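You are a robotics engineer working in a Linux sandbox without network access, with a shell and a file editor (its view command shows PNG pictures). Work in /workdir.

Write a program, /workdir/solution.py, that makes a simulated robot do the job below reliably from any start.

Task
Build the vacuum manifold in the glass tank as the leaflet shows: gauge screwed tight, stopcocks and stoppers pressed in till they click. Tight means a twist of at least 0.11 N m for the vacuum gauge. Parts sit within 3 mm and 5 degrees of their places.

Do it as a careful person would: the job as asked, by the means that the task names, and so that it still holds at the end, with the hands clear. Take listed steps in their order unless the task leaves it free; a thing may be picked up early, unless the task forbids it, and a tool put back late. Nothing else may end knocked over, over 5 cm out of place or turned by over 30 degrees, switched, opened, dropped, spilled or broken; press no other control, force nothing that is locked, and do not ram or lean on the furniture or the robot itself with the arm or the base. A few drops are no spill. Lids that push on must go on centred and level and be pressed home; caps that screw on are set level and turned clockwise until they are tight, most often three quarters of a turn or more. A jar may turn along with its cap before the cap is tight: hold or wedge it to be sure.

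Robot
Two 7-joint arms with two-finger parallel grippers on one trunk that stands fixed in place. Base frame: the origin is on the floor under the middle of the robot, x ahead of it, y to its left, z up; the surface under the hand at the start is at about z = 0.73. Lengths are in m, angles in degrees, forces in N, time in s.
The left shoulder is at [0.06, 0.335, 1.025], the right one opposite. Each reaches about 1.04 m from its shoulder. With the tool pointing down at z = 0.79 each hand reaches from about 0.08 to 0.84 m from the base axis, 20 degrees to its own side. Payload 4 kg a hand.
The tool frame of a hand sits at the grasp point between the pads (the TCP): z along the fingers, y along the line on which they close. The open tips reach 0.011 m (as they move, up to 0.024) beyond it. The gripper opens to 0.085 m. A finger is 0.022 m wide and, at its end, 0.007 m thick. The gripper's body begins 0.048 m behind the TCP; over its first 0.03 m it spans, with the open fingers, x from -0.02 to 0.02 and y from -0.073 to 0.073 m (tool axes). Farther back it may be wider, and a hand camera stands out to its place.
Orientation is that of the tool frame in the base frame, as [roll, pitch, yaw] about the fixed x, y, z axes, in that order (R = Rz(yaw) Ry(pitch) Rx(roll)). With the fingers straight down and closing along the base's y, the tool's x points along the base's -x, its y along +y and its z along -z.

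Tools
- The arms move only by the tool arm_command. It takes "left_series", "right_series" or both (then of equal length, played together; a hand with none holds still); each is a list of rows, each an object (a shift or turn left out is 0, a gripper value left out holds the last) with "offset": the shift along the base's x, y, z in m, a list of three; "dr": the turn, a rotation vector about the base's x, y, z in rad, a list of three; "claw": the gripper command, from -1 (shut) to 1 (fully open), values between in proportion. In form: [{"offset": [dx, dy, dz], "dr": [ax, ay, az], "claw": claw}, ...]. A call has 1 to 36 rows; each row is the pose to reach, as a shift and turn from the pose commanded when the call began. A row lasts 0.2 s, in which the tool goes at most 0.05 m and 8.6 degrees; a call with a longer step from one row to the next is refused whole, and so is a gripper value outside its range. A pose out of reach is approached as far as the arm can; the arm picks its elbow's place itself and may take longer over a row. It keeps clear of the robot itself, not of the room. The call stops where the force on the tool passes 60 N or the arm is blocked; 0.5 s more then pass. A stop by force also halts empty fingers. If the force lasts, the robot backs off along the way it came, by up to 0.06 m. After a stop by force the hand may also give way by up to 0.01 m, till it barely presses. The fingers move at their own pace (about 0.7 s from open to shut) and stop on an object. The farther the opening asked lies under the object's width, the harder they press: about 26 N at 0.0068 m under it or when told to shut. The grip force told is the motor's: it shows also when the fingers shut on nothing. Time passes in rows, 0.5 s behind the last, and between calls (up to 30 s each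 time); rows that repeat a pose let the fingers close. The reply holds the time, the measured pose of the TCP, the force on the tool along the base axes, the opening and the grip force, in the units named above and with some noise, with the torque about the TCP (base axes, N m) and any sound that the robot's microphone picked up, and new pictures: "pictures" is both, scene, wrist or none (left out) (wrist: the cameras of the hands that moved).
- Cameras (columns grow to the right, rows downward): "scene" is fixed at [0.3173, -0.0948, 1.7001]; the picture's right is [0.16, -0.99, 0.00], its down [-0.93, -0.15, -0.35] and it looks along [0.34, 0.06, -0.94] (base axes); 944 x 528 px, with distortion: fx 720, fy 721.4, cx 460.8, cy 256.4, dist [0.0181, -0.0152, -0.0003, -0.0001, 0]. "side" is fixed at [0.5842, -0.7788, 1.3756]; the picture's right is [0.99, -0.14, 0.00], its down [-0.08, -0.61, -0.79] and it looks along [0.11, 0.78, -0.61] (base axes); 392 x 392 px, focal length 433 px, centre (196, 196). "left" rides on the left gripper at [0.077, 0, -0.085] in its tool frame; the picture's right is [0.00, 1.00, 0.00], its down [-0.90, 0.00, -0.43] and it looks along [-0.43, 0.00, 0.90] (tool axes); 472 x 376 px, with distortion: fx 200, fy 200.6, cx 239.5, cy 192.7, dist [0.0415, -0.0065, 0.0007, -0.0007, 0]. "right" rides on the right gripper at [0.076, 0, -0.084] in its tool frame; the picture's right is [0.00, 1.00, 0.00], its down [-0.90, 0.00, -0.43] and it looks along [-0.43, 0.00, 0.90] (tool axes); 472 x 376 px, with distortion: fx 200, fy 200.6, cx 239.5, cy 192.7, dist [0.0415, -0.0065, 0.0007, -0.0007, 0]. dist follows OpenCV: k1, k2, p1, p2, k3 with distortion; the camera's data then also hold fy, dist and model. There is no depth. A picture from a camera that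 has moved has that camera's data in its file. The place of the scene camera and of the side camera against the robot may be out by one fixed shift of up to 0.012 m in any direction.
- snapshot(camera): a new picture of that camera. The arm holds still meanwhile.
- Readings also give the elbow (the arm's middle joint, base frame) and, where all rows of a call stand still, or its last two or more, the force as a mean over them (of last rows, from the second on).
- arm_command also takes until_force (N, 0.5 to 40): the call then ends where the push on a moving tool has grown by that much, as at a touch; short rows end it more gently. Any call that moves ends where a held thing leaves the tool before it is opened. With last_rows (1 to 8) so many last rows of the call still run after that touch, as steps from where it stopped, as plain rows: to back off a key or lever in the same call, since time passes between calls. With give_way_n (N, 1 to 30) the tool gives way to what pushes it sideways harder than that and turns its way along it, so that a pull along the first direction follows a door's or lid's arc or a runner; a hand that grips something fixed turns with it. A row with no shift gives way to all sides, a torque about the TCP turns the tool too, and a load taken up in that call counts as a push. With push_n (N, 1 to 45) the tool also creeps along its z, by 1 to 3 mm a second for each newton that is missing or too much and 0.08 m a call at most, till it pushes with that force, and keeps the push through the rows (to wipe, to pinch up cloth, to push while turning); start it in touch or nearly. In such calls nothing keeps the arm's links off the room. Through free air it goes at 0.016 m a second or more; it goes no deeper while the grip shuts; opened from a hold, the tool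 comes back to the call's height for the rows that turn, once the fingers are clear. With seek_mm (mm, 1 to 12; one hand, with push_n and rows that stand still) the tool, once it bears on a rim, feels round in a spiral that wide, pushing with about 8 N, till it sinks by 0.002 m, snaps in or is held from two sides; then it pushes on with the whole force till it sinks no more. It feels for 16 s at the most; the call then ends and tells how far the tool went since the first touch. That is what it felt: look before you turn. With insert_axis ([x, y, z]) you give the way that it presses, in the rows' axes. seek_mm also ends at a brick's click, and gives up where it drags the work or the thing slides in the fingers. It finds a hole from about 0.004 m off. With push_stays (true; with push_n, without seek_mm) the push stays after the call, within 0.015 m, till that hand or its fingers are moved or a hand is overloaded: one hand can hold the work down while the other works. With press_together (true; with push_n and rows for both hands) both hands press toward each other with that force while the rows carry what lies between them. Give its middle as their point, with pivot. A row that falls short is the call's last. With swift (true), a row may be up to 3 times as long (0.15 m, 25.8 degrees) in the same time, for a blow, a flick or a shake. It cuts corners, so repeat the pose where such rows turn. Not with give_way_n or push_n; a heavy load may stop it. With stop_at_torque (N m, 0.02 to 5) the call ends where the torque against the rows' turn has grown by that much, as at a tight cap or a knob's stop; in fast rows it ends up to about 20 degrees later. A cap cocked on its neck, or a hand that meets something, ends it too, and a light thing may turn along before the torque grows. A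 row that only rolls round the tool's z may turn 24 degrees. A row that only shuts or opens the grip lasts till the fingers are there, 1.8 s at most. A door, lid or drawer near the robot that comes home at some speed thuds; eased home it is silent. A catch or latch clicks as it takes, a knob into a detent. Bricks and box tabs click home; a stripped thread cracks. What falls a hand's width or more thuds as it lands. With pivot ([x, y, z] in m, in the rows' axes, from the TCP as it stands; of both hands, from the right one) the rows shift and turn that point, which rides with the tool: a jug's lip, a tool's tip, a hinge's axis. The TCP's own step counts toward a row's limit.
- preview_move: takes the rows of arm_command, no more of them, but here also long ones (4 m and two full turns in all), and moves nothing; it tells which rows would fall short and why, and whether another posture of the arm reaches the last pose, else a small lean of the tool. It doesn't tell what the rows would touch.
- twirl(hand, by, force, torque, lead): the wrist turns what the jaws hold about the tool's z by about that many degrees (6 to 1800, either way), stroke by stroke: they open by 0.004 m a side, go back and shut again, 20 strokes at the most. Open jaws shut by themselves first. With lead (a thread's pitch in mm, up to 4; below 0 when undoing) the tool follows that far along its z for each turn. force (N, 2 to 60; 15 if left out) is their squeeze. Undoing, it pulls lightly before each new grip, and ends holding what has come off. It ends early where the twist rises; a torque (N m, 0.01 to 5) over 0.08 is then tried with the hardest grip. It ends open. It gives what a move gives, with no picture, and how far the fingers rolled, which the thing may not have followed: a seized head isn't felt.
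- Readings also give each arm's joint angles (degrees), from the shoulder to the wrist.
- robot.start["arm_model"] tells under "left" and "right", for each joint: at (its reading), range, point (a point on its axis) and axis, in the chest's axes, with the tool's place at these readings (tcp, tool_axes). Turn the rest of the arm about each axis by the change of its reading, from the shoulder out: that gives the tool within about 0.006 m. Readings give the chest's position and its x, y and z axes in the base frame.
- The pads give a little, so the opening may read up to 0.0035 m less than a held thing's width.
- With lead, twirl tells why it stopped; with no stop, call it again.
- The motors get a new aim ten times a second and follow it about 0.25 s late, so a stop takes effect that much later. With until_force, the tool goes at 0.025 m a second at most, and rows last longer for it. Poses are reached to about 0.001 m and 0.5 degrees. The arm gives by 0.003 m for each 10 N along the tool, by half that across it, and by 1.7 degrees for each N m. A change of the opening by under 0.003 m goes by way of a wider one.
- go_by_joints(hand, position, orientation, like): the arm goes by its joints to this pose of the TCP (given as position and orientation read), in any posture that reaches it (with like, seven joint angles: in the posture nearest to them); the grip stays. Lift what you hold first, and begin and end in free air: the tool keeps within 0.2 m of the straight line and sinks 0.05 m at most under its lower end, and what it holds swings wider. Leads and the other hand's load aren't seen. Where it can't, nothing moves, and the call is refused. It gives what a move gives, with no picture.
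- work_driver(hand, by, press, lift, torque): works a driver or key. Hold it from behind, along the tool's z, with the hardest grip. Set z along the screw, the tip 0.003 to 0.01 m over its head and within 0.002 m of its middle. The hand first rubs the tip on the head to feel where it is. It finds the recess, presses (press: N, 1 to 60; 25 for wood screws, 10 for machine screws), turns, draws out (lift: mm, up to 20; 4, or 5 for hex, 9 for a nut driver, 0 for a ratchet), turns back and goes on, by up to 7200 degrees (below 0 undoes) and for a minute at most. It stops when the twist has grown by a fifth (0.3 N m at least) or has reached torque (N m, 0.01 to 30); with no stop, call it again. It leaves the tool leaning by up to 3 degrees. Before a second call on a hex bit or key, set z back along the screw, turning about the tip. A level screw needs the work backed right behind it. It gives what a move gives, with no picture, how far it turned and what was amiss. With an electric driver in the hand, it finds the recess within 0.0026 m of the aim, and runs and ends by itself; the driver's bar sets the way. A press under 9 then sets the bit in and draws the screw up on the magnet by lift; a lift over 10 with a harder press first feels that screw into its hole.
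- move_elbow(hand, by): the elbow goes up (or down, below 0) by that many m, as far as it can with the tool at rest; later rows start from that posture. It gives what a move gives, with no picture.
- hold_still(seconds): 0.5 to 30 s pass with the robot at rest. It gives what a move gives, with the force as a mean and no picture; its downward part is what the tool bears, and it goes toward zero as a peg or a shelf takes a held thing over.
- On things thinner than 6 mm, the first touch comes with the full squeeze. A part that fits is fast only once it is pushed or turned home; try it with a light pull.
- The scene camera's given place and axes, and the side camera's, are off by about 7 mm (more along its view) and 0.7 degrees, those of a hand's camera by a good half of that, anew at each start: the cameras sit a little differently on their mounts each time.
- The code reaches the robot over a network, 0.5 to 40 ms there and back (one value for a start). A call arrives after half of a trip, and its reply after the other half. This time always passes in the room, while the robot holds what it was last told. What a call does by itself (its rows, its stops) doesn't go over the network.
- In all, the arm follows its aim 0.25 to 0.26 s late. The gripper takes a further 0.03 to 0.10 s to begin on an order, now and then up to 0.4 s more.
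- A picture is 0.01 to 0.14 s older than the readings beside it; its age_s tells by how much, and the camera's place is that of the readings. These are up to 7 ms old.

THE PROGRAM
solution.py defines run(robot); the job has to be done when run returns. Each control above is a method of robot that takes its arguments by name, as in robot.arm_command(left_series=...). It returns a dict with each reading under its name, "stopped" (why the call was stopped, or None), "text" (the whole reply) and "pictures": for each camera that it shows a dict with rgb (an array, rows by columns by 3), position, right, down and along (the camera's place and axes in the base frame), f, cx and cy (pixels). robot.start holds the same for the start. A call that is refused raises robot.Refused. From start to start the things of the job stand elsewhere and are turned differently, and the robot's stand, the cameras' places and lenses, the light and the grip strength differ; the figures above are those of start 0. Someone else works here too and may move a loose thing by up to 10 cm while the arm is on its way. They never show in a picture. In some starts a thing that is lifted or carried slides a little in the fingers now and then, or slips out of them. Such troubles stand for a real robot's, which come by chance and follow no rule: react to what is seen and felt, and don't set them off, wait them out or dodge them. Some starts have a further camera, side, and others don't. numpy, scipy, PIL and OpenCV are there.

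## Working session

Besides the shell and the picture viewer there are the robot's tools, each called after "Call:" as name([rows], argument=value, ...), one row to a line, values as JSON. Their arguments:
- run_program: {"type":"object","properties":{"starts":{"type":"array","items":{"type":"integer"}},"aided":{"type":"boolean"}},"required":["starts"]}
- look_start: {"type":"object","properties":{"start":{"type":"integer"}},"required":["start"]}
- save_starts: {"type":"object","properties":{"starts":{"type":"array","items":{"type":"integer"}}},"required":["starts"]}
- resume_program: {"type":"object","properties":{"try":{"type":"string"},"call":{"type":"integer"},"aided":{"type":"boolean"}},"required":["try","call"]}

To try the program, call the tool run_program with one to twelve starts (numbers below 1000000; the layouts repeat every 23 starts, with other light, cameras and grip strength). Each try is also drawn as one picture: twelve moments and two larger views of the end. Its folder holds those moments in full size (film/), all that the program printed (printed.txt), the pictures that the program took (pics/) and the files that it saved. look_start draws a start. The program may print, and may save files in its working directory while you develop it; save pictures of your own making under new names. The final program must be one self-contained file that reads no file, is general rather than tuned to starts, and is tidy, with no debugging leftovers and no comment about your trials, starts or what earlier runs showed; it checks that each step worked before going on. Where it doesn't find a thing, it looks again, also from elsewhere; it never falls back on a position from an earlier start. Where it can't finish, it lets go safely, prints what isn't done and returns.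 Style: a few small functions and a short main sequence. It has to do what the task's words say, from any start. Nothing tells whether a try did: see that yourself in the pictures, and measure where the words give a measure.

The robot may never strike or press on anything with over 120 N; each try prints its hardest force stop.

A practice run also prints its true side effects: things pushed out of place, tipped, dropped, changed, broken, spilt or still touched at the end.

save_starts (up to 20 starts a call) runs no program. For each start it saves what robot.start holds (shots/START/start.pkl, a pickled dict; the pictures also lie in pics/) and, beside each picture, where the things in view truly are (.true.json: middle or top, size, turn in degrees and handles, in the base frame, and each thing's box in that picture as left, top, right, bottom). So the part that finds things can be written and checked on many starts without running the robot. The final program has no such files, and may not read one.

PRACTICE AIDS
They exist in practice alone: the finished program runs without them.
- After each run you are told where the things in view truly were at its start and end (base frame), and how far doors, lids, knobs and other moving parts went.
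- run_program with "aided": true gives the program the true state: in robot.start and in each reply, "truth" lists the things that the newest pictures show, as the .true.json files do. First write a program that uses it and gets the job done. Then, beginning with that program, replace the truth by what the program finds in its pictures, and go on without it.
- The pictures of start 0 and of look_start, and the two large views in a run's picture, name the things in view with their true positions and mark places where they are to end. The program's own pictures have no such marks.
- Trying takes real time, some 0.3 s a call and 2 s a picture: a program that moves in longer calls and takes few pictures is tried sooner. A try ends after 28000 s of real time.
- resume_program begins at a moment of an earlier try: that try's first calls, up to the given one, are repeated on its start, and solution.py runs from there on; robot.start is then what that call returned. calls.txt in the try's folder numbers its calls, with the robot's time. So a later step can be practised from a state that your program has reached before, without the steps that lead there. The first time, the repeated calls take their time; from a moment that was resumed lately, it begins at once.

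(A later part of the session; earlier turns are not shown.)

```bash
cd /workdir; cat src/j_job.py
```

```text
# ---------------------------------------------------------------- the job

def leaflet_seats(tank):
    """The seats of all parts, in the leaflet's order."""
    rack = Seat('rack', tank, frame(Z * 12), 84)
    tubes = [Seat('tube', rack, frame((x, 0, 4)), 42, 11) for x in sorted(PORTS, key=abs, reverse=True)]
    gasket = Seat('gasket', tank, frame(Z * 90), 6, 1.2)
    cover = Seat('cover', gasket, frame(Z * 6), 5)
    stopcocks = [Seat('stopcock', cover, frame((x, 0, 9)), 9) for x in PORTS]
    cartridges = [Seat(colour, cover, frame((x, 0, 32)), 10) for colour, x in zip(CARTRIDGES, PORTS)]
    stoppers = [Seat('stopper', below, frame(Z * 63), 7) for below in cartridges]
    return [rack, *tubes, gasket, cover, Seat('gauge', cover, frame(Z * 10), 8), *stopcocks, *cartridges, *stoppers]


def feasible(bench, thing, move):
    arm, start = move.arm, thing.pose @ move.grasp
    end, relief = shifted(move.seat.goal, Z * move.seat.drop) @ move.spin @ move.grasp, bench.relief(arm)
    bench.park(*[other for other in bench.arms if other is not arm])
    return arm.manages(np.r_[arm.route(start, relief), arm.route(end, relief, start)])


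def best_move(bench, things, seat, later=(), direct=True):
    """One of the things and the first move that takes it toward the seat, or to a rest if direct is false."""
    planners = [Planner(bench, thing, later) for thing in things]
    for detours in (0, 1, 2, 3)[not direct:1 + 3 * things[0].shape.small]:
        options = [(planner.thing, move) for planner in planners for move in
                   itertools.islice(planner.moves(seat, detours, direct) if detours < 3 else planner.pinches(), 5)]
        for thing, move in sorted(options, key=lambda option: option[1].cost):
            if (move.cost < 12 + 12 * detours or detours > 1 or not thing.shape.small) and feasible(bench, thing, move):
                log('MOVE', thing.kind, thing.middle, round(tilt(thing.pose)), move.arm.hand + 'PINCH%d' % move.width * (detours == 3), round(move.cost, 1), 'lean', round(180 - tilt(move.grasp)), 'open', move.opening, move.release, 'to', 'seat' if move.seat is seat else (move.seat.base and move.seat.base.kind, move.seat.goal[:3, 3], round(tilt(move.seat.goal))))
                return thing, move
    return things[0], None


def verify(bench, seats, views):
    """See that the parts are in these seats, and return them as seen. One that is not there is loose again."""
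    def amiss(seat):
        return not (seen[seat].score > 0.35 and norm(gap(seat.goal, seen[seat].pose)[0]) < 3)

    seen = {seat: bench.refit(seat.thing, views) for seat in seats}
    for seat in seats:
        if amiss(seat) or not seen[seat].exact:
            shape = seat.thing.shape
            points = shape.skin[shape.colours == 'red'][::2] * [1, 1.1, 1] if seat.kind == 'stopcock' else shape.edges[::6, 0] + Z
            views = bench.look_over(apply(seat.goal, points), 1.5, 170, views=views)
            seen[seat] = bench.refit(seat.thing, views)
        log('   placed', seat.kind, round(seen[seat].score, 2), seen[seat].exact, *gap(seat.goal, seen[seat].pose), tdiff(seen[seat]))
    lost = [seat for seat in seats if amiss(seat) and seen[seat].score < 0.45]
    parts = [seat.thing for seat in lost]
    for seat in lost:
        seat.thing.seat = seat.thing = None
    if lost:
        raise Trouble(f'the {lost[0].kind} is not in its seat', *parts)
    return list(seen.values())


def make_sure(bench, move, clicks):
    """See that the part just fitted sits right and that nothing has popped out; else press or turn it again."""
    for _ in range(5):
        seen, = verify(bench, [move.seat], [move.arm.view()])
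        askew = seen.kind == 'stopcock' and seen.exact and norm(gap(seen.pose, move.seat.goal)[1]) > 3
        if not askew and move.arm.clicks >= clicks:
            return
        move.seat.thing.pose = seen.pose
        reseat(bench, move, clicks)


def carry(bench, thing, move):
    """Take the thing to the move's seat; if it will not go in, put it back."""
    arm, seat = move.arm, move.seat
    take(bench, thing, move)
    origin, clicks = Seat(thing.kind, None, thing.pose, sunk(thing, bench.things), final=False), arm.clicks
    arm.rise(origin.depth + 20)
    for attempt in range(4):
        try:
            place(bench, move)
            break
        except Trouble as trouble:
            log('TROUBLE', trouble)
            if not arm.load:
                raise
            bench.look_for(trouble.doubted or [bench.the('tank') if seat.final else seat.footing] * (attempt == 1))
    else:
        place(bench, move._replace(seat=origin, spin=frame(), release=move.opening))
        raise Trouble(f'the {thing.kind} did not go in', thing)
    bench.confirmed.clear()
    if seat.final and seat.kind != 'tube':
        make_sure(bench, move, clicks + (seat.kind in CLICKS))
    elif not seat.final and (tilt(seat.goal) > 1 or not bench.refit(thing, [arm.view()]).score > 0.5):
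        bench.inspect(thing)


def set_aside(bench, thing, seats):
    """Move a small part to where it is in nobody's way and can be fetched in its turn."""
    seat = next(seat for seat in seats if seat.kind == thing.kind and not seat.thing)
    later = [Thing(s.kind, s.goal) for s in seats[:seats.index(seat)] if not s.thing]
    _, move = best_move(bench, [thing], seat, later, False) if thing in bench.things else (thing, None)
    if not move:
        raise Trouble(f'there is no way to move the {thing.kind} aside', thing)
    carry(bench, thing, move)


def hemmed_in(bench, thing, seats):
    """Whether the part will be much harder to grip in its turn, with the manifold half built, than it is now."""
    last = max(i for i, seat in enumerate(seats) if seat.kind == thing.kind)
    earlier = [Thing(seat.kind, seat.goal) for seat in seats[:last]]
    gone = {t.kind for t in earlier} - {thing.kind}
    planner = Planner(bench, thing)
    then = Relief([t for t in planner.others if t.kind not in gone] + earlier, bench.wall)
    return np.min(planner.own + planner.table(thing.pose, then)) > np.clip(planner.pickups.min() + 2, 5.5, 20)


def overhanging(bench, thing):
    """The small parts that reach over a large one."""
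    inner = apply(thing.pose, thing.shape.skin - thing.shape.normals * 1.5)
    return [other for other in bench.loose() if other is not thing and other.shape.small and not thing.shape.small
            and norm(other.middle - thing.middle) < 130 and Relief([other], 0).depth(inner, 0) > 0]


def neighbours(bench, thing):
    """The small parts round a thing, the nearest first."""
    away = {other: KDTree(thing.skin).query(other.middle)[0] for other in bench.loose()
            if other is not thing and other.shape.small and other.kind != 'tube'}
    return sorted((other for other in away if away[other] < 70), key=away.get)


def advance(bench, seat, seats):
    """Make one move toward filling the seat."""
    things = [thing for thing in bench.loose() if thing.kind == seat.kind]
    if not things:
        raise Trouble(f'no {seat.kind} was found')
    obstacles = overhanging(bench, things[0])
    thing, move = (things[0], None) if obstacles else best_move(bench, things, seat)
    if move:
        return carry(bench, thing, move)
    for other in obstacles or neighbours(bench, thing):
        return set_aside(bench, other, seats)
    raise Trouble(f'there is no way to take the {seat.kind} to its place', thing)


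def fill(bench, seat, seats):
    for _ in range(8):
        if not seat.thing:
            advance(bench, seat, seats)
    if not seat.thing:
        raise Trouble(f'the {seat.kind} did not reach its place')
    if seat.kind == 'gauge' and not seat.done:
        screw_in(bench, seat.thing)
    seat.done = True


def persist(bench, step, *arguments, tries=6):
    """Try a step till it works, looking after each trouble for what may have moved."""
    trouble = None
    for _ in range(tries):
        try:
            if trouble:
                bench.look_for(trouble.doubted)
            return step(bench, *arguments)
        except Trouble as error:
            trouble = error
            log('TROUBLE', trouble)
            free_hands(bench)
    raise trouble


def free_hands(bench):
    """Set down gently whatever a hand still holds."""
    for arm in bench.arms:
        if arm.load:
            with contextlib.suppress(Trouble):
                bench.travel(arm, shifted(arm.pose, next(Planner(bench, arm.load).free_spots(1), arm.load.middle) - arm.load.middle + Z * 120))
                arm.follow([shifted(arm.pose, -Z * 125)], 4, until_force=3)
                let_go(arm, min(arm.opening + 15, 85), 60)


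def clear_the_way(bench, seats):
    """Set aside the small parts that the growing manifold would hem in."""
    for thing in bench.loose():
        if thing.shape.small and thing.kind != 'tube' and hemmed_in(bench, thing, seats):
            with contextlib.suppress(Trouble):
                persist(bench, set_aside, thing, seats, tries=3)


def assemble(bench, seats):
    """Fill the seats in their order, and then look over the finished manifold."""
    for seat in seats:
        if not (seat.thing and seat.done):
            persist(bench, fill, seat, seats)
    tops = [seat for seat in seats if seat.kind == 'stopper']
    verify(bench, tops, bench.look_over(np.concatenate([seat.thing.skin[::9] + Z for seat in tops]), 1, 200))


def run(robot):
    bench, seats = Bench(robot), []
    try:
        persist(bench, Bench.survey, tries=2)
        if not bench.the('tank'):
            raise Trouble('the tank was not found')
        seats = leaflet_seats(bench.the('tank'))
        clear_the_way(bench, seats)
        persist(bench, assemble, seats, tries=2)
    except (Trouble, robot.Refused) as trouble:
        free_hands(bench)
        print(f'Not finished: {trouble}. Not done:', ', '.join(s.kind for s in seats if not (s.thing and s.done)) or 'all')
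    for arm in bench.arms:
        bench.park(arm)
```

```bash
cd /workdir; cat src/i_act.py
```

```text
# ---------------------------------------------------------------- picking and placing

DOWNWARD, WARY = {'insert_axis': [0, 0, -1]}, {'until_force': 7}
PRESS = {'rack': 3, 'gasket': 5, 'cover': 8, 'gauge': 4}
LEEWAY = {'gasket': 0.5, 'cover': 1.2, 'gauge': 5, 'tube': 5, 'rack': 3}
CLICKS = ('stopcock', 'stopper')
DABS = {'tube': 7, 'gauge': 3, 'stopcock': 3, 'cartridge': 6, 'stopper': 7}
SEEKERS = ('gauge', 'stopcock', *CARTRIDGES)
EDGING = [(-2.5, -1.5, 2.5, 3, 6), (-2.5, -1.5, -3, 3, 6), (1.5, -1.5, -3, 3, 6), (1.5, -1.5, -3, 0, 6),
          (1.5, 1.5, -3, 0, 6), (1.5, 1.5, -3.5, 0, 0), (0.5, 0.5, -5, 0, 0)]
CROSS = np.array([0 * X, X, -X, 0 * X, Y, -Y, 0 * X])
TIGHT = 0.22


def hover(bench, arm, focus, where, height, opening=None):
    """Come down to this height over where(), a pose that follows the thing in focus, and look at it."""
    def tips():
        return apply(where(), Z * 20)

    tall = max([OVERHEAD] + [t.skin[:, 2].max() for t in bench.others(arm.load)[1:]
                             if norm((t.middle - tips())[:2]) < 120 + t.shape.radius])
    safe = tall + 12 - apply(where(), arm.outline())[:, 2].min()
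    bench.travel(arm, arm.shaft(where(), 0, max(safe, height))[-1], opening)
    bench.check(arm, tips(), focus)
    if safe > height + 15:
        arm.go(arm.shaft(where(), safe, height), 20, **(WARY if arm.load else {}))
        bench.check(arm, tips(), focus)


def grip(move, thing):
    """Shut the fingers on the thing, which thereby comes to their middle and squares up with them."""
    arm = move.arm
    arm.grip(0)
    if not GRIPS[thing.kind].width - 3.5 < arm.opening < move.width + 2:
        let_go(arm, move.opening, 30)
        raise Trouble(f'the fingers did not shut on the {thing.kind} as they should', thing)
    shift, turning = gap(frame(), inv(thing.pose @ move.grasp) @ arm.pose)
    arm.load, arm.hold = thing, inv(move.grasp @ frame(shift * [1, 0, 1], turn(turning * Y)))


def let_go(arm, opening, rise):
    """Open the fingers, less far if they meet something, and draw the hand up."""
    arm.load = None
    arm.grip(opening)
    if arm.opening < opening - 1.5:
        arm.grip(arm.opening - 2)
    arm.rise(rise)


def take(bench, thing, move):
    """Come down on the thing and grip it."""
    arm, planned = move.arm, thing.pose
    clear = thing.skin[:, 2].max() - apply(thing.pose @ move.grasp, hand_shape(round(move.opening)).skin)[:, 2].min()
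    hover(bench, arm, thing, lambda: thing.pose @ move.grasp, clear + 15, move.opening)
    if norm(gap(planned, thing.pose)[0]) > 5 or norm(gap(planned, thing.pose)[1]) > 20:
        raise Trouble(f'the {thing.kind} stands a little otherwise than planned for')
    tool = thing.pose @ move.grasp
    arm.go(arm.shaft(tool, arm.pose[2, 3] - tool[2, 3], clear + 3), 12)
    arm.settle(shifted(tool, Z * (clear + 3)), 1)
    if arm.follow([tool], 4, until_force=4) and arm.pose[2, 3] > tool[2, 3] + 2:
        arm.rise(clear + 10)
        raise Trouble(f'the fingers met something on their way to the {thing.kind}', thing)
    arm.settle(tool)
    grip(move, thing)


def way_in(seat, attempt):
    """Poses of the part, in the seat's frame, that bring its foot into the opening. A small part comes straight
    down, a little elsewhere at each attempt; a long one goes in with one end first, and then with one side."""
    shape = SHAPES[seat.kind]
    if shape.small:
        return frame(heading(attempt * 140) * 0.7 * (attempt > 1) + np.outer([2.5, -4], Z) + Z * seat.depth)
    corner, flip = shape.skin[shape.skin[:, 2] < 0.1].max(0), frame(axes=turn(Z * 180 * attempt))
    return np.array([flip @ frame(corner + [x, y, seat.depth + z], turn([-roll, pitch, 0])) @ frame(-corner) @ flip
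                     for x, y, z, pitch, roll in EDGING])


def enter(arm, seat, spin):
    """Get the foot of the load into the seat; where dabbing fails, feel round for the way in."""
    def inside():
        return local(seat.goal, arm.load.pose[:3, 3])[2] < seat.depth - 2

    for attempt in range(DABS.get(family(seat.kind), 2)):
        poses = seat.goal @ way_in(seat, attempt) @ spin @ inv(arm.hold)
        arm.go(poses[:1], 8, **({} if attempt else WARY))
        arm.settle(poses[0], 0.5 if arm.load.shape.small else 1)
        arm.follow(poses[1:], 1, until_force=2.5 if arm.load.shape.small else 15)
        log('   dab', attempt, local(seat.goal, arm.load.pose[:3, 3]) - Z * seat.depth, gap(seat.goal @ spin, arm.load.pose)[1])
        if inside():
            return True
    if seat.kind in SEEKERS:
        arm.command([arm.pose] * 3, push_n=5, seek_mm=3, **DOWNWARD)
    return inside()


def press(arm, force):
    arm.command([arm.pose] * 6, push_n=force, give_way_n=1, **DOWNWARD)


def press_to_click(arm, clicks):
    """Press till so many things in all have clicked in; on a cartridge only lightly, or its stopcock pops out."""
    for force in (4, 7, 12) if arm.load.kind == 'stopcock' else (3,):
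        if arm.clicks < clicks:
            press(arm, force)


def lower(arm, seat, spin):
    """Lower the load into the seat and press it home. Returns how much is left to go."""
    tool, clicks = seat.goal @ spin @ inv(arm.hold), arm.clicks + (seat.final and seat.kind in CLICKS)

    def left():
        return arm.pose[2, 3] - tool[2, 3]

    if not seat.depth:
        arm.settle(shifted(tool, Z * 2.5))
    if not seat.depth or enter(arm, seat, spin):
        line = shifted(arm.pose, -Z * left()) if arm.load.shape.small else tool
        for _ in range(5):
            before = left()
            for height, step in (seat.drop + 4, 5), (seat.drop or -2, 1.2):
                if left() > height + step:
                    arm.follow([shifted(line, Z * height)], step, until_force=2.5 if arm.load.shape.small else 4)
            if seat.final and seat.kind in PRESS:
                press(arm, PRESS[seat.kind])
            if left() < seat.drop + 2 or left() > before - 2:
                break
        press_to_click(arm, clicks)
    for reach in (2, 3.5) * (seat.final and seat.kind in ('gasket', 'cover')):
        if left() > 0.7:
            arm.command(paced(shifted(arm.pose, CROSS @ seat.goal[:3, :3].T * reach), reach / 3), push_n=3, **DOWNWARD)
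            press(arm, PRESS[seat.kind])
    return left() - seat.drop


def best_outlook(arm, pose, base):
    """The shift of the hand that lets its camera see most of the base, past the load."""
    shifts = np.concatenate([heading(np.arange(0, 360, 30)) * far for far in (60, 100)])
    points = apply(base.pose, base.shape.edges[:, 0])

    def seen(tool):
        camera = tool @ arm.camera.on_hand
        clear = ~hidden(camera[:3, 3], points, [Thing(arm.load.kind, tool @ arm.hold)])
        return np.mean(arm.camera.sees(arm.camera.pixels(points, camera)) * clear) - ramp(arm.strain(tool), 0.7, 1)

    return max(shifts, key=lambda shift: seen(shifted(pose, shift)) - norm(shift) / 500)


def place(bench, move):
    """Put the load in the move's seat and let go of it."""
    arm, seat, thing, base = move.arm, move.seat, move.arm.load, move.seat.footing

    def tool():
        return seat.goal @ move.spin @ inv(arm.hold)

    aside = best_outlook(arm, shifted(tool(), Z * (seat.depth + 30)), base) if base and not thing.shape.small else 0 * Z
    hover(bench, arm, base, lambda: shifted(tool(), aside), seat.depth + 30)
    arm.go([shifted(tool(), Z * max(arm.pose[2, 3] - tool()[2, 3], seat.depth + 10)), shifted(tool(), Z * (seat.depth + 6))], 15, **WARY)
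    log('   aim', thing.kind, seat.goal[:3, 3], arm.clicks)
    left = lower(arm, seat, move.spin)
    log('   left', round(left, 1), 'off', (arm.pose - tool())[:2, 3], arm.clicks)
    if seat.depth and left > LEEWAY.get(thing.kind, 2) or left > 8:
        arm.rise(seat.depth + 10 - min(left, seat.depth), 4)
        raise Trouble(f'the {thing.kind} did not go in')
    thing.pose = shifted(seat.goal @ move.spin, (arm.pose - tool())[:3, 3] * [1, 1, 0] * (not base))
    if seat.final:
        seat.thing, thing.seat, thing.pose = thing, seat, seat.goal
    let_go(arm, move.release, seat.drop + 45)


def reseat(bench, move, clicks):
    """Grip a fitted part again, turn it to where it belongs and press till all that popped out has clicked in."""
    arm, part = move.arm, move.seat.thing
    take(bench, part, move._replace(grasp=move.spin @ move.grasp, opening=move.release))
    if part.kind == 'stopcock':
        arm.follow([turned(arm.pose, gap(part.pose, move.seat.goal)[1], part.pose[:3, 3])], push_n=3, **DOWNWARD)
    if arm.clicks < clicks:
        arm.follow([shifted(arm.pose, -Z * 2)], 1, until_force=2)
    press_to_click(arm, clicks)
    part.pose = move.seat.goal
    let_go(arm, move.release, 45)


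def strokes(bench, gauge):
    """The arm and the poses of its hand, round the gauge clockwise, that make the longest stroke."""
    relief, best = Relief(bench.others(gauge), bench.wall), (0, None, None)
    for arm, lean in itertools.product(bench.arms, (0, 8, -8, 16, -16, 25, -25)):
        tool = frame(Z * 35, turn(Y * lean) @ DOWN) @ frame(Z * (7 - fingertip(38)))
        poses = frame(gauge.pose[:3, 3], turn(np.outer(np.arange(0, -720, -7.5), Z))) @ tool
        free = (arm.strain(shifted(poses, Z * 10)) < 0.8) & (relief.crowding(apply(poses, hand_shape(54).skin)) < 2)
        runs, count = ndimage.label(free)
        for run in (poses[runs == i + 1] for i in range(count)):
            best = max(best, (len(run) - abs(lean) / 2 - 4 * arm.parked, arm, run), key=lambda option: option[0])
    return best[1:]


def creep(arm, poses, axis):
    """Turn on in small steps; returns whether the twist about the upright axis came up to TIGHT."""
    def twist():
        return arm.torque[2] + np.cross(arm.pose[:3, 3] - axis, arm.force)[2] / 1000

    rest = twist()
    for pose in paced(poses, 10, 4):
        arm.command([frame([*pose[:2, 3], arm.pose[2, 3]], pose[:3, :3])] * 3, push_n=5, **DOWNWARD)
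        log('   twist', round(twist() - rest, 2))
        if twist() - rest > TIGHT:
            return True
    return False


def screw_in(bench, gauge):
    """Turn the gauge clockwise in strokes till the twist rises, and then slowly till it is tight."""
    arm, poses = strokes(bench, gauge)
    log('   stroke', arm.hand, len(poses), tilt(poses[0]))
    around, snug = inv(gauge.pose) @ poses, False
    hover(bench, arm, gauge.base, lambda: gauge.pose @ around[0], 30, 54)
    poses = gauge.pose @ around
    for _ in range(30):
        arm.go([poses[0]], 8)
        arm.settle(poses[0])
        arm.grip(0)
        if abs(arm.opening - GRIPS['gauge'].width) > 3:
            let_go(arm, 54, 40)
            raise Trouble('the fingers did not shut on the gauge as they should', bench.the('tank'))
        if snug and creep(arm, poses[:8], gauge.middle):
            return let_go(arm, 54, 40)
        snug = not snug and arm.follow(shifted(poses, Z * (arm.pose - poses[0])[2, 3]), push_n=5, stop_at_torque=0.15, **DOWNWARD)
        arm.grip(54)
        arm.go(poses[np.argmin(norm(gap(poses, arm.pose)[1]))::-1])
    raise Trouble('the gauge did not get tight')
```

```bash
cd /workdir; cat src/h_plan.py; cat dev/debug.py dev/m2.py dev/build.sh dev/res.sh dev/sum.sh dev/lg.sh
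```

```text
# ---------------------------------------------------------------- choosing a grasp

Grip = namedtuple('Grip', 'width low high alike')
GRIPS = {'rack': Grip(14, 46, 81, 180), 'gasket': Grip(60, 6, 11, 180), 'cover': Grip(60, 5, 18, 180),
         'tube': Grip(16, 40, 75, 15), 'gauge': Grip(37.7, 23, 40, 15), 'stopcock': Grip(14.5, 9, 33, 360),
         'stopper': Grip(17.8, 7, 19, 15), **dict.fromkeys(CARTRIDGES, Grip(19.4, 61.5, 70, 15))}
LEANS = np.array([0, 8, 16, 25, 35, 45, 55, 70, 90, 110, 125, 135])
SPARE, NARROW = np.array([22, 11, 5]), np.array([0, 0.6, 1.6])
Move = namedtuple('Move', 'cost arm grasp width opening seat spin release')


class Seat:
    """A place for a part on a base: a thing, another seat or None for the table. The part sinks into it by
    depth, the last of which it may drop. A seat that is not final is only a rest on the way."""

    def __init__(self, kind, base, offset, depth=0, drop=0, final=True):
        self.kind, self.base, self.offset, self.depth, self.drop, self.final = kind, base, offset, depth, drop, final
        self.thing, self.done = None, False

    @property
    def footing(self):
        return getattr(self.base, 'thing', self.base)

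    @property
    def goal(self):
        return (self.footing.pose if self.footing else self.base.goal if self.base else frame()) @ self.offset


def sunk(thing, things):
    """How far a part has to rise to be clear of the hole that it may stand in."""
    return max(support(thing.middle + Z * 100, [t for t in things if t is not thing]) - thing.skin[:, 2].min(), 0)


@functools.cache
def grasps(kind):
    """Poses of the tool in the part's frame, by turn about its axis and by style, and what speaks against each."""
    width, low, high, _ = GRIPS[kind]
    long = width > 50
    styles = lattice(np.unique([LEANS, -LEANS]), (2, 4, 7, 11), (-50, -25, 0, 25, 50) if long else (-9, -5, 0, 5, 9))
    lean, depth, aside = styles[np.abs(styles[:, 0]) < 30 if long else (styles[:, 2] == 0) | (np.abs(styles[:, 0]) > 30)].T
    height = np.where(np.abs(lean) > 90, min(low + 6, (low + high) / 2), max(high - 6, (low + high) / 2))
    tools = (frame(np.outer(aside * long, X) + np.outer(height, Z), turn(np.outer(lean, Y)) @ DOWN)
             @ frame(np.outer(aside * (not long), X) + np.outer(depth - fingertip(width), Z)))
    line = local(tools, np.outer(spread(low, high, 0.5), Z)) + (X * long * aside[:, None])[:, None] @ tools[:, :3, :3]
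    touch = np.sum((np.abs(line[..., 0]) < 11) & (line[..., 2] < fingertip(width)), 1) / 2
    costs = 2.5 * ramp(touch, min(high - low, 12), 4) + NEVER * (touch < 4) + (11 - depth) / 8 + np.abs(aside) / 12
    tools = frame(axes=turn(np.outer(range(0, 360, 180 if long else 15), Z)))[:, None] @ tools
    costs = costs + 3 * (kind == 'stopcock') * ramp(tools[..., 1, 0], -0.75, 0.7)
    shape = SHAPES[kind]
    body, lever = local(tools, shape.skin[shape.skin[:, 2] > low - 12][::3]), local(tools, shape.skin[shape.colours == 'red'])
    clash = [distance_to(solid, skin).min(-1, initial=NEVER) < room for skin, spare, room in ((body, 3, 0.7), (lever, 0, 2))
             for solid in hand_shape(round(width + spare)).solids[:7]]
    return tools, costs + NEVER * np.any(clash, 0)


class Planner:
    """Weighs the ways to take a part to a seat, also by way of places where it is set down and gripped anew."""

    def __init__(self, bench, thing, later=()):
        self.bench, self.thing, self.kind, self.width = bench, thing, thing.kind, GRIPS[thing.kind].width
        self.others = bench.others(thing)
        self.now, self.then = Relief(self.others, bench.wall), Relief([*self.others, *later], bench.wall)
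        self.beside = Relief(self.others[:1], bench.beside)
        self.tools, self.own = grasps(self.kind)
        self.pickups = self.own + self.table(thing.pose, self.now, sunk(thing, self.others))

    def crowding(self, tools, relief, width):
        """For each of SPARE, what speaks against these poses of the hand, opened by so much more than the width."""
        skins = [apply(np.float32(tools), np.float32(hand_shape(min(round(width + spare), 85)).skin)) for spare in (0, *SPARE)]
        shut, *opened = map(relief.crowding, skins)
        return np.maximum(shut, opened).T + NARROW + 3 * (self.beside.depth(skins[0], 0) > 0)[:, None]

    def opening(self, tool, relief, width):
        return min(width + SPARE[np.argmin(self.crowding(tool[None], relief, width))], 85)

    def effort(self, tools, lift=0):
        """By arm, how hard it is to reach these poses and to rise from them."""
        strain = np.array([np.maximum(arm.strain(tools), arm.strain(shifted(tools, Z * (lift + 25))))
                           for arm in self.bench.arms])
        lean = 180 - tilt(tools)
        return lean / 12 + strain + NEVER * ((strain >= 1) | (lean > 58))

    def table(self, pose, relief, lift=0):
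        """By arm, turn and style: what speaks against that grasp on the part in this pose."""
        tools = pose @ self.tools
        effort, costs = self.effort(tools, lift), np.full(tools.shape[:2], float(NEVER))
        open_ = self.own.min(0) + effort.min(0) < NEVER
        costs[open_] = self.crowding(tools[open_], relief, self.width).min(1) if open_.any() else NEVER
        return costs + effort

    def arrivals(self, seat, relief, alike):
        """The tables for a seat, with the part turned about its axis by each multiple of an angle."""
        table = self.table(shifted(seat.goal, Z * seat.drop), relief, seat.depth - seat.drop)
        return [(np.roll(table, -angle * table.shape[1] // 360, 1), seat, angle) for angle in range(0, 360, alike)]

    def free_spots(self, count):
        """The places on the table, near the robot, that are farthest from everything."""
        leaflet = self.others[0]
        spots = apply(table_frame(leaflet), lattice(spread(-290, 290, 8), spread(-335, -40, 8), [0]))
        points = np.concatenate([thing.skin[::3] for thing in self.bench.things])
        room = KDTree(points[:, :2]).query(spots[:, :2])[0]
        for _ in range(count):
            best = np.argmax(np.minimum(room, 80) - norm(spots - [520, 0, TABLE]) / 20)
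            if room[best] > self.thing.shape.radius + 6:
                yield spots[best]
            room = np.minimum(room, norm(spots - spots[best]) / 2)

    def upright_rests(self):
        for stand in self.others:
            for pose in homes(stand, self.kind, 1.5):
                seat = Seat(self.kind, stand, pose, stand.shape.height - pose[2, 3], final=False)
                if not any(t.shape.small and norm((t.middle - seat.goal[:3, 3])[:2]) < 32 for t in self.others):
                    yield seat, 1
        for spot in self.free_spots(3):
            yield Seat(self.kind, None, frame(spot), final=False), 0 if self.kind == 'stopper' else 6

    def lying_rests(self):
        """A part that comes from upside down may have to be let go a little over the table."""
        heights = (0, 10) if tilt(self.thing.pose) > 135 else (0,)
        for spot, angle, height in itertools.product(self.free_spots(2), range(0, 360, 45), heights):
            pose = set_down(self.kind, turn(Z * angle) @ turn(X * 90) @ turn(Z * 180))
            pose = shifted(pose, spot - apply(pose, self.thing.shape.middle) * [1, 1, 0] + Z * height)
            yield Seat(self.kind, None, pose, final=False), height

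    def moves(self, seat, detours, direct=True):
        """The first moves of the ways to the seat with up to so many rests, the best first."""
        if self.pickups.min() >= NEVER:
            return
        options = self.arrivals(seat, self.then, GRIPS[self.kind].alike)
        final = len(options)
        for rests in (self.upright_rests, self.lying_rests)[:detours]:
            onward = self.own + np.min([table for table, *_ in options], 0)
            for rest, extra in rests():
                for table, _, angle in self.arrivals(rest, self.then, 15):
                    if tilt(rest.goal) < 1 or GRIPS[self.kind].alike == 15 or not 110 < angle < 250:
                        options.append((table + np.min(table + onward) + 3 + extra, rest, angle))
        options = options[0 if direct else final:]
        onward = np.array([table for table, *_ in options] or [self.own[None] + NEVER])
        totals = self.pickups + onward.min(0)
        while totals.min() < NEVER:
            best = arm, *grasp = np.unravel_index(np.argmin(totals), totals.shape)
            _, seat, angle = options[np.argmin(onward[(slice(None), *best)])]
            tool, spin = self.tools[tuple(grasp)], frame(axes=turn(Z * angle))
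            opening = self.opening(self.thing.pose @ tool, self.now, self.width)
            release = self.opening(shifted(seat.goal, Z * seat.drop) @ spin @ tool, self.then, self.width)
            yield Move(totals[best], self.bench.arms[arm], tool, self.width, opening, seat, spin, release)
            totals[arm][norm(self.tools[..., :3, 2] - tool[:3, 2]) + norm(self.tools[..., :3, 1] - tool[:3, 1]) < 0.3] = NEVER

    def pinches(self):
        """Moves that take the part as it lies, by any grasp that holds it, to a free place; the best first."""
        if self.pickups.min() < 5:
            return
        thing, leans = self.thing, np.r_[[(0, 0)], lattice((12, 24, 36, 48, 56), range(0, 360, 20))]
        spin, lean = lattice(range(0, 360, 15), range(len(leans))).T
        axes = attitude(spin, heading(leans[lean, 1]) * leans[lean, :1])
        tools = frame(thing.middle, axes[np.abs(axes[:, 2, 1]) < 0.3])
        tools = tools[self.effort(tools).min(0) < NEVER][:, None] @ frame(lattice((-12, -6, 0, 6, 12), [0], spread(-22, -10, 1.5)))
        tools, widths, costs = pinched(thing, tools.reshape(-1, 4, 4))
        costs, openings = costs + self.effort(tools, sunk(thing, self.others)), widths + 0
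        itself = Relief([thing], 0)
        for width in np.unique(widths):
            some, spares = widths == width, np.minimum(width + SPARE, 85)
            crowding = self.crowding(tools[some], self.now, width) + NEVER * np.transpose(
                [itself.depth(apply(tools[some], hand_shape(opening).skin), 0) > 0 for opening in spares])
            costs[:, some], openings[some] = costs[:, some] + crowding.min(1), spares[crowding.argmin(1)]
        lying = shifted(thing.pose, -thing.middle * [1, 1, 0] - Z * thing.skin[:, 2].min())
        rests = np.array([frame(spot, turn(Z * angle)) @ lying for spot in self.free_spots(2) for angle in range(0, 360, 30)])
        for arm, i in sorted(np.argwhere(costs < NEVER), key=lambda at: costs[tuple(at)]) if len(rests) else ():
            grasp = inv(thing.pose) @ tools[i]
            there = self.effort(rests @ grasp)[arm] + self.crowding(rests @ grasp, self.now, widths[i])[:, 0]
            if there.min() < NEVER:
                rest = Seat(self.kind, None, rests[np.argmin(there)], final=False)
                yield Move(costs[arm, i], self.bench.arms[arm], grasp, widths[i], openings[i], rest, frame(), min(widths[i] + 22, 85))


def pinched(thing, tools):
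    """Of these poses of the hand, centred on the part, those whose pads would meet it at two points across from
    each other; with the width there, and what speaks against each."""
    skin = local(np.float32(tools), np.float32(thing.skin[::2]))
    inside = np.minimum(11 - np.abs(skin[..., 0]), fingertip(GRIPS[thing.kind].width) - skin[..., 2])
    contacts, margins = [], []
    for side in (-1, 1):
        out = np.where(inside > 0, side * skin[..., 1], -NEVER)
        touching = out > out.max(1, keepdims=True) - 0.4
        contacts.append(np.sum(skin * touching[..., None], 1) / touching.sum(1, keepdims=True))
        margins.append(np.max(inside * touching, 1))
    span, margin = contacts[1] - contacts[0], np.minimum(*margins)
    width, slant = np.int_(np.rint(np.clip(span[:, 1], 0, 85))), norm(unit(span)[:, ::2])
    good = (margin > 1.2) & (slant < 0.3) & (width > GRIPS[thing.kind].width - 4) & (width < 78)
    tools = tools @ frame((contacts[0] + contacts[1]) / 2 * Y + np.outer(fingertip(GRIPS[thing.kind].width) - fingertip(width), Z))
    return tools[good], width[good], (8 * slant + 4 * ramp(margin, 5, 1) + 8 * np.abs(tools[:, 2, 1]))[good]

# ---- development only
import pickle, time, builtins, traceback, io
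np.set_printoptions(precision=1, suppress=True, linewidth=200)
_log = open('log.txt', 'w'); _shots = []; _calls = [0]; _t0 = time.time(); _now = [0]; _truth = []; _arms = []
def log(*a): builtins.print(f'[{_calls[0]} {_now[0]:.0f}]', *a, file=_log, flush=True)
_NAME = {'manifold tank': 'tank', 'collecting rack': 'rack', 'tank gasket': 'gasket', 'manifold cover': 'cover', 'collecting tube': 'tube', 'vacuum gauge': 'gauge', 'stopcock': 'stopcock', 'cartridge stopper': 'stopper'}
def tdiff(thing):
    """truth minus estimate"""
    same = [t for t in _truth if _NAME.get(t['name'], t['name'].split()[0]) == thing.kind]
    mid = apply(thing.pose, thing.shape.middle - Y * 2.7 * (thing.kind == 'stopcock'))
    if not same: return ''
    t = min(same, key=lambda t: norm(np.array(t['centre']) * 1000 - mid)); d = np.array(t['centre']) * 1000 - mid
    per = {'stopcock': 360, 'tank': 360}.get(thing.kind, 0 if thing.shape.small else 180)
    if norm(d) > 30: return 'T?'
    return f"T{d} tilt {t['tilt']}" + (f" dyaw {(t['yaw'] - bearing(thing.pose[:3, 0]) + per / 2) % per - per / 2:.1f}" if per else '')
class Spy:
    def __init__(s, robot): s.r = robot; s.start = robot.start; s.Refused = robot.Refused; s.last = dict(robot.start)
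    def __getattr__(s, name):
        if name.startswith('__'): raise AttributeError(name)
        def call(**kw):
            try: r = getattr(s.r, name)(**kw)
            except s.Refused as e: log('REFUSED', name, e); raise
            s.last.update(r); _calls[0] += 1; _now[0] = r.get('time_s', _now[0])
            ex = [l for l in r['text'].split('\n') if l and not any(l.startswith(k) for k in ('left_', 'right_', 'time_s', 'chest', 'left joints', 'right joints'))]
            if name == 'snapshot':
                h = kw['camera']; p = dict(r['pictures'][h]); p['rgb'] = cv2.imencode('.png', p['rgb'])[1]; _truth[:] = r.get('truth') or []
                _shots.append(dict(p, held=[(a.load.kind, a.hold) for a in _arms if a.hand == h and a.load][-1:], cam=h, call=_calls[0], state={k: v for k, v in s.last.items() if k not in ('pictures', 'text', 'arm_model')})); log('  snap', len(_shots) - 1, h)
            elif name == 'preview_move':
                if 'every row is in reach' not in r['text']: log('  preview', ' '.join(ex)[:300])
            else:
                h = kw.get('hand') or ('left' if 'left_series' in kw else 'right' if 'right_series' in kw else s.__dict__.get('h', 'left')); rows = kw.get(h + '_series', []); s.h = h
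                log('  ', h[0], name[:3], len(rows), *[f'{k}={v}' for k, v in kw.items() if 'series' not in k and k not in ('insert_axis', 'position', 'orientation', 'like', 'hand')], 'p', np.array(r[h + '_position']) * 1000, 'w', round(r[h + '_grip_width'] * 1000, 1),
                    'F', r[h + '_ft_force'], 'Mz', r[h + '_wrist_torque'][2], *(['q', np.int_(r[h + '_joint angles']), 'el', round(r[h + '_elbow'][2], 2)] if len(rows) > 8 else []), *[e[:60] if e.startswith('stopped in') and 'changed by' in e else e[:250] for e in ex])
            return r
        return call
_pic = Arm.picture
def _picture(a): _arms[:] = [a]; return _pic(a)
Arm.picture = _picture
def save(extra=None): pickle.dump((_shots, extra), open('shots.pkl', 'wb'))
class _P(pickle.Pickler):
    def persistent_id(s, o):
        if isinstance(o, type) and globals().get(o.__name__) is o and o.__module__ == Thing.__module__: return ('class', o.__name__)
        if isinstance(o, Spy): return ('robot', 0)
        if o is LEAFLET: return ('class', 'LEAFLET')
        if isinstance(o, Shape): return ('shape', next(k for k in SHAPES if SHAPES[k] is o))
def dump(obj, name):
    import gzip
    with gzip.open(name, 'wb', 1) as f: _P(f).dump(obj)
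def undump(name, robot):
    import gzip
    class U(pickle.Unpickler):
        def persistent_load(s, p): return globals()[p[1]] if p[0] == 'class' else robot if p[0] == 'robot' else SHAPES[p[1]]
    return U(gzip.open(name)).load()
def checkpoint(bench, seats):
    b = copy.copy(bench); b.wall = b.beside = None; b.arms = [copy.copy(a) for a in bench.arms]
    for a in b.arms:
        a.camera = copy.copy(a.camera); a.camera.rgb = a.camera.smooth = a.camera.classes = None
    dump((b, seats, _calls[0]), f'ck_{_calls[0]}.gz'); log('CHECKPOINT', _calls[0])
def restore(name, robot):
    b, seats, _calls[0] = undump(name, robot); b.wall, b.beside = surroundings(b.things[0]); return b, seats
RESUME = None
_fill, _run = fill, run
def fill(bench, seat, seats):
    if not seat.thing: checkpoint(bench, seats)
    _fill(bench, seat, seats)
def patch(b, seats):
    for a in b.arms: a.__dict__.setdefault('clicks', 0)
    for t in b.things: t.__dict__.setdefault('exact', True)
    for s in seats: s.__dict__.setdefault('done', bool(s.thing))
def run(robot):
    spy = Spy(robot)
    try:
        if RESUME:
            b, seats = restore(RESUME, spy); patch(b, seats)
            if 'before' in globals(): before(b, seats)
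            persist(b, assemble, seats, tries=2)
            for a in b.arms: b.park(a)
        else: _run(spy)
    except Exception: log(traceback.format_exc()); print('EXC', traceback.format_exc()[-200:])
    log('END'); print('real', round(time.time() - _t0)); save()
#!/bin/bash
cd /workdir; cat src/[a-y]_*.py dev/debug.py dev/$1.py > solution.py; python3 -m py_compile solution.py && wc -l solution.py
#!/bin/bash
# res.sh RUN CALL: build for resuming
d=/workdir/runs/$1; [ -d $d ] || d=$(ls -d /workdir/runs/$1* | head -1)
cd /workdir; bash dev/build.sh ${3:-m2}; sed -i "s#^RESUME = None#RESUME = '$d/ck_$2.gz'#" solution.py; grep "^RESUME" solution.py
#!/bin/bash
# sum.sh RUN [pattern]
d=/workdir/runs/$1; [ -d $d ] || d=$(ls -d /workdir/runs/$1* | head -1)
grep -E "${2:-TROUBLE|placed|left [-0-9]|Trace|MOVE|twist|heard: [^s]|Trouble|found|END}" $d/log.txt | sed 's/\[ */[/g; s/  */ /g; s/ q .*el [0-9.]*//; s/ tilt 0//' | cut -c1-${W:-130}
#!/bin/bash
# lg.sh RUN FROMCALL TOCALL [drop pattern]
d=/workdir/runs/$1; [ -d $d ] || d=$(ls -d /workdir/runs/$1* | head -1)
awk -v a=$2 -v b=$3 '{n=substr($1,2)+0} n>=a && n<=b' $d/log.txt | grep -Ev "${4:-^$}" | sed 's/\[ */[/g; s/  */ /g; s/ q .*el [0-9.]*//; s/ tilt 0//' | cut -c1-${W:-150}
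```

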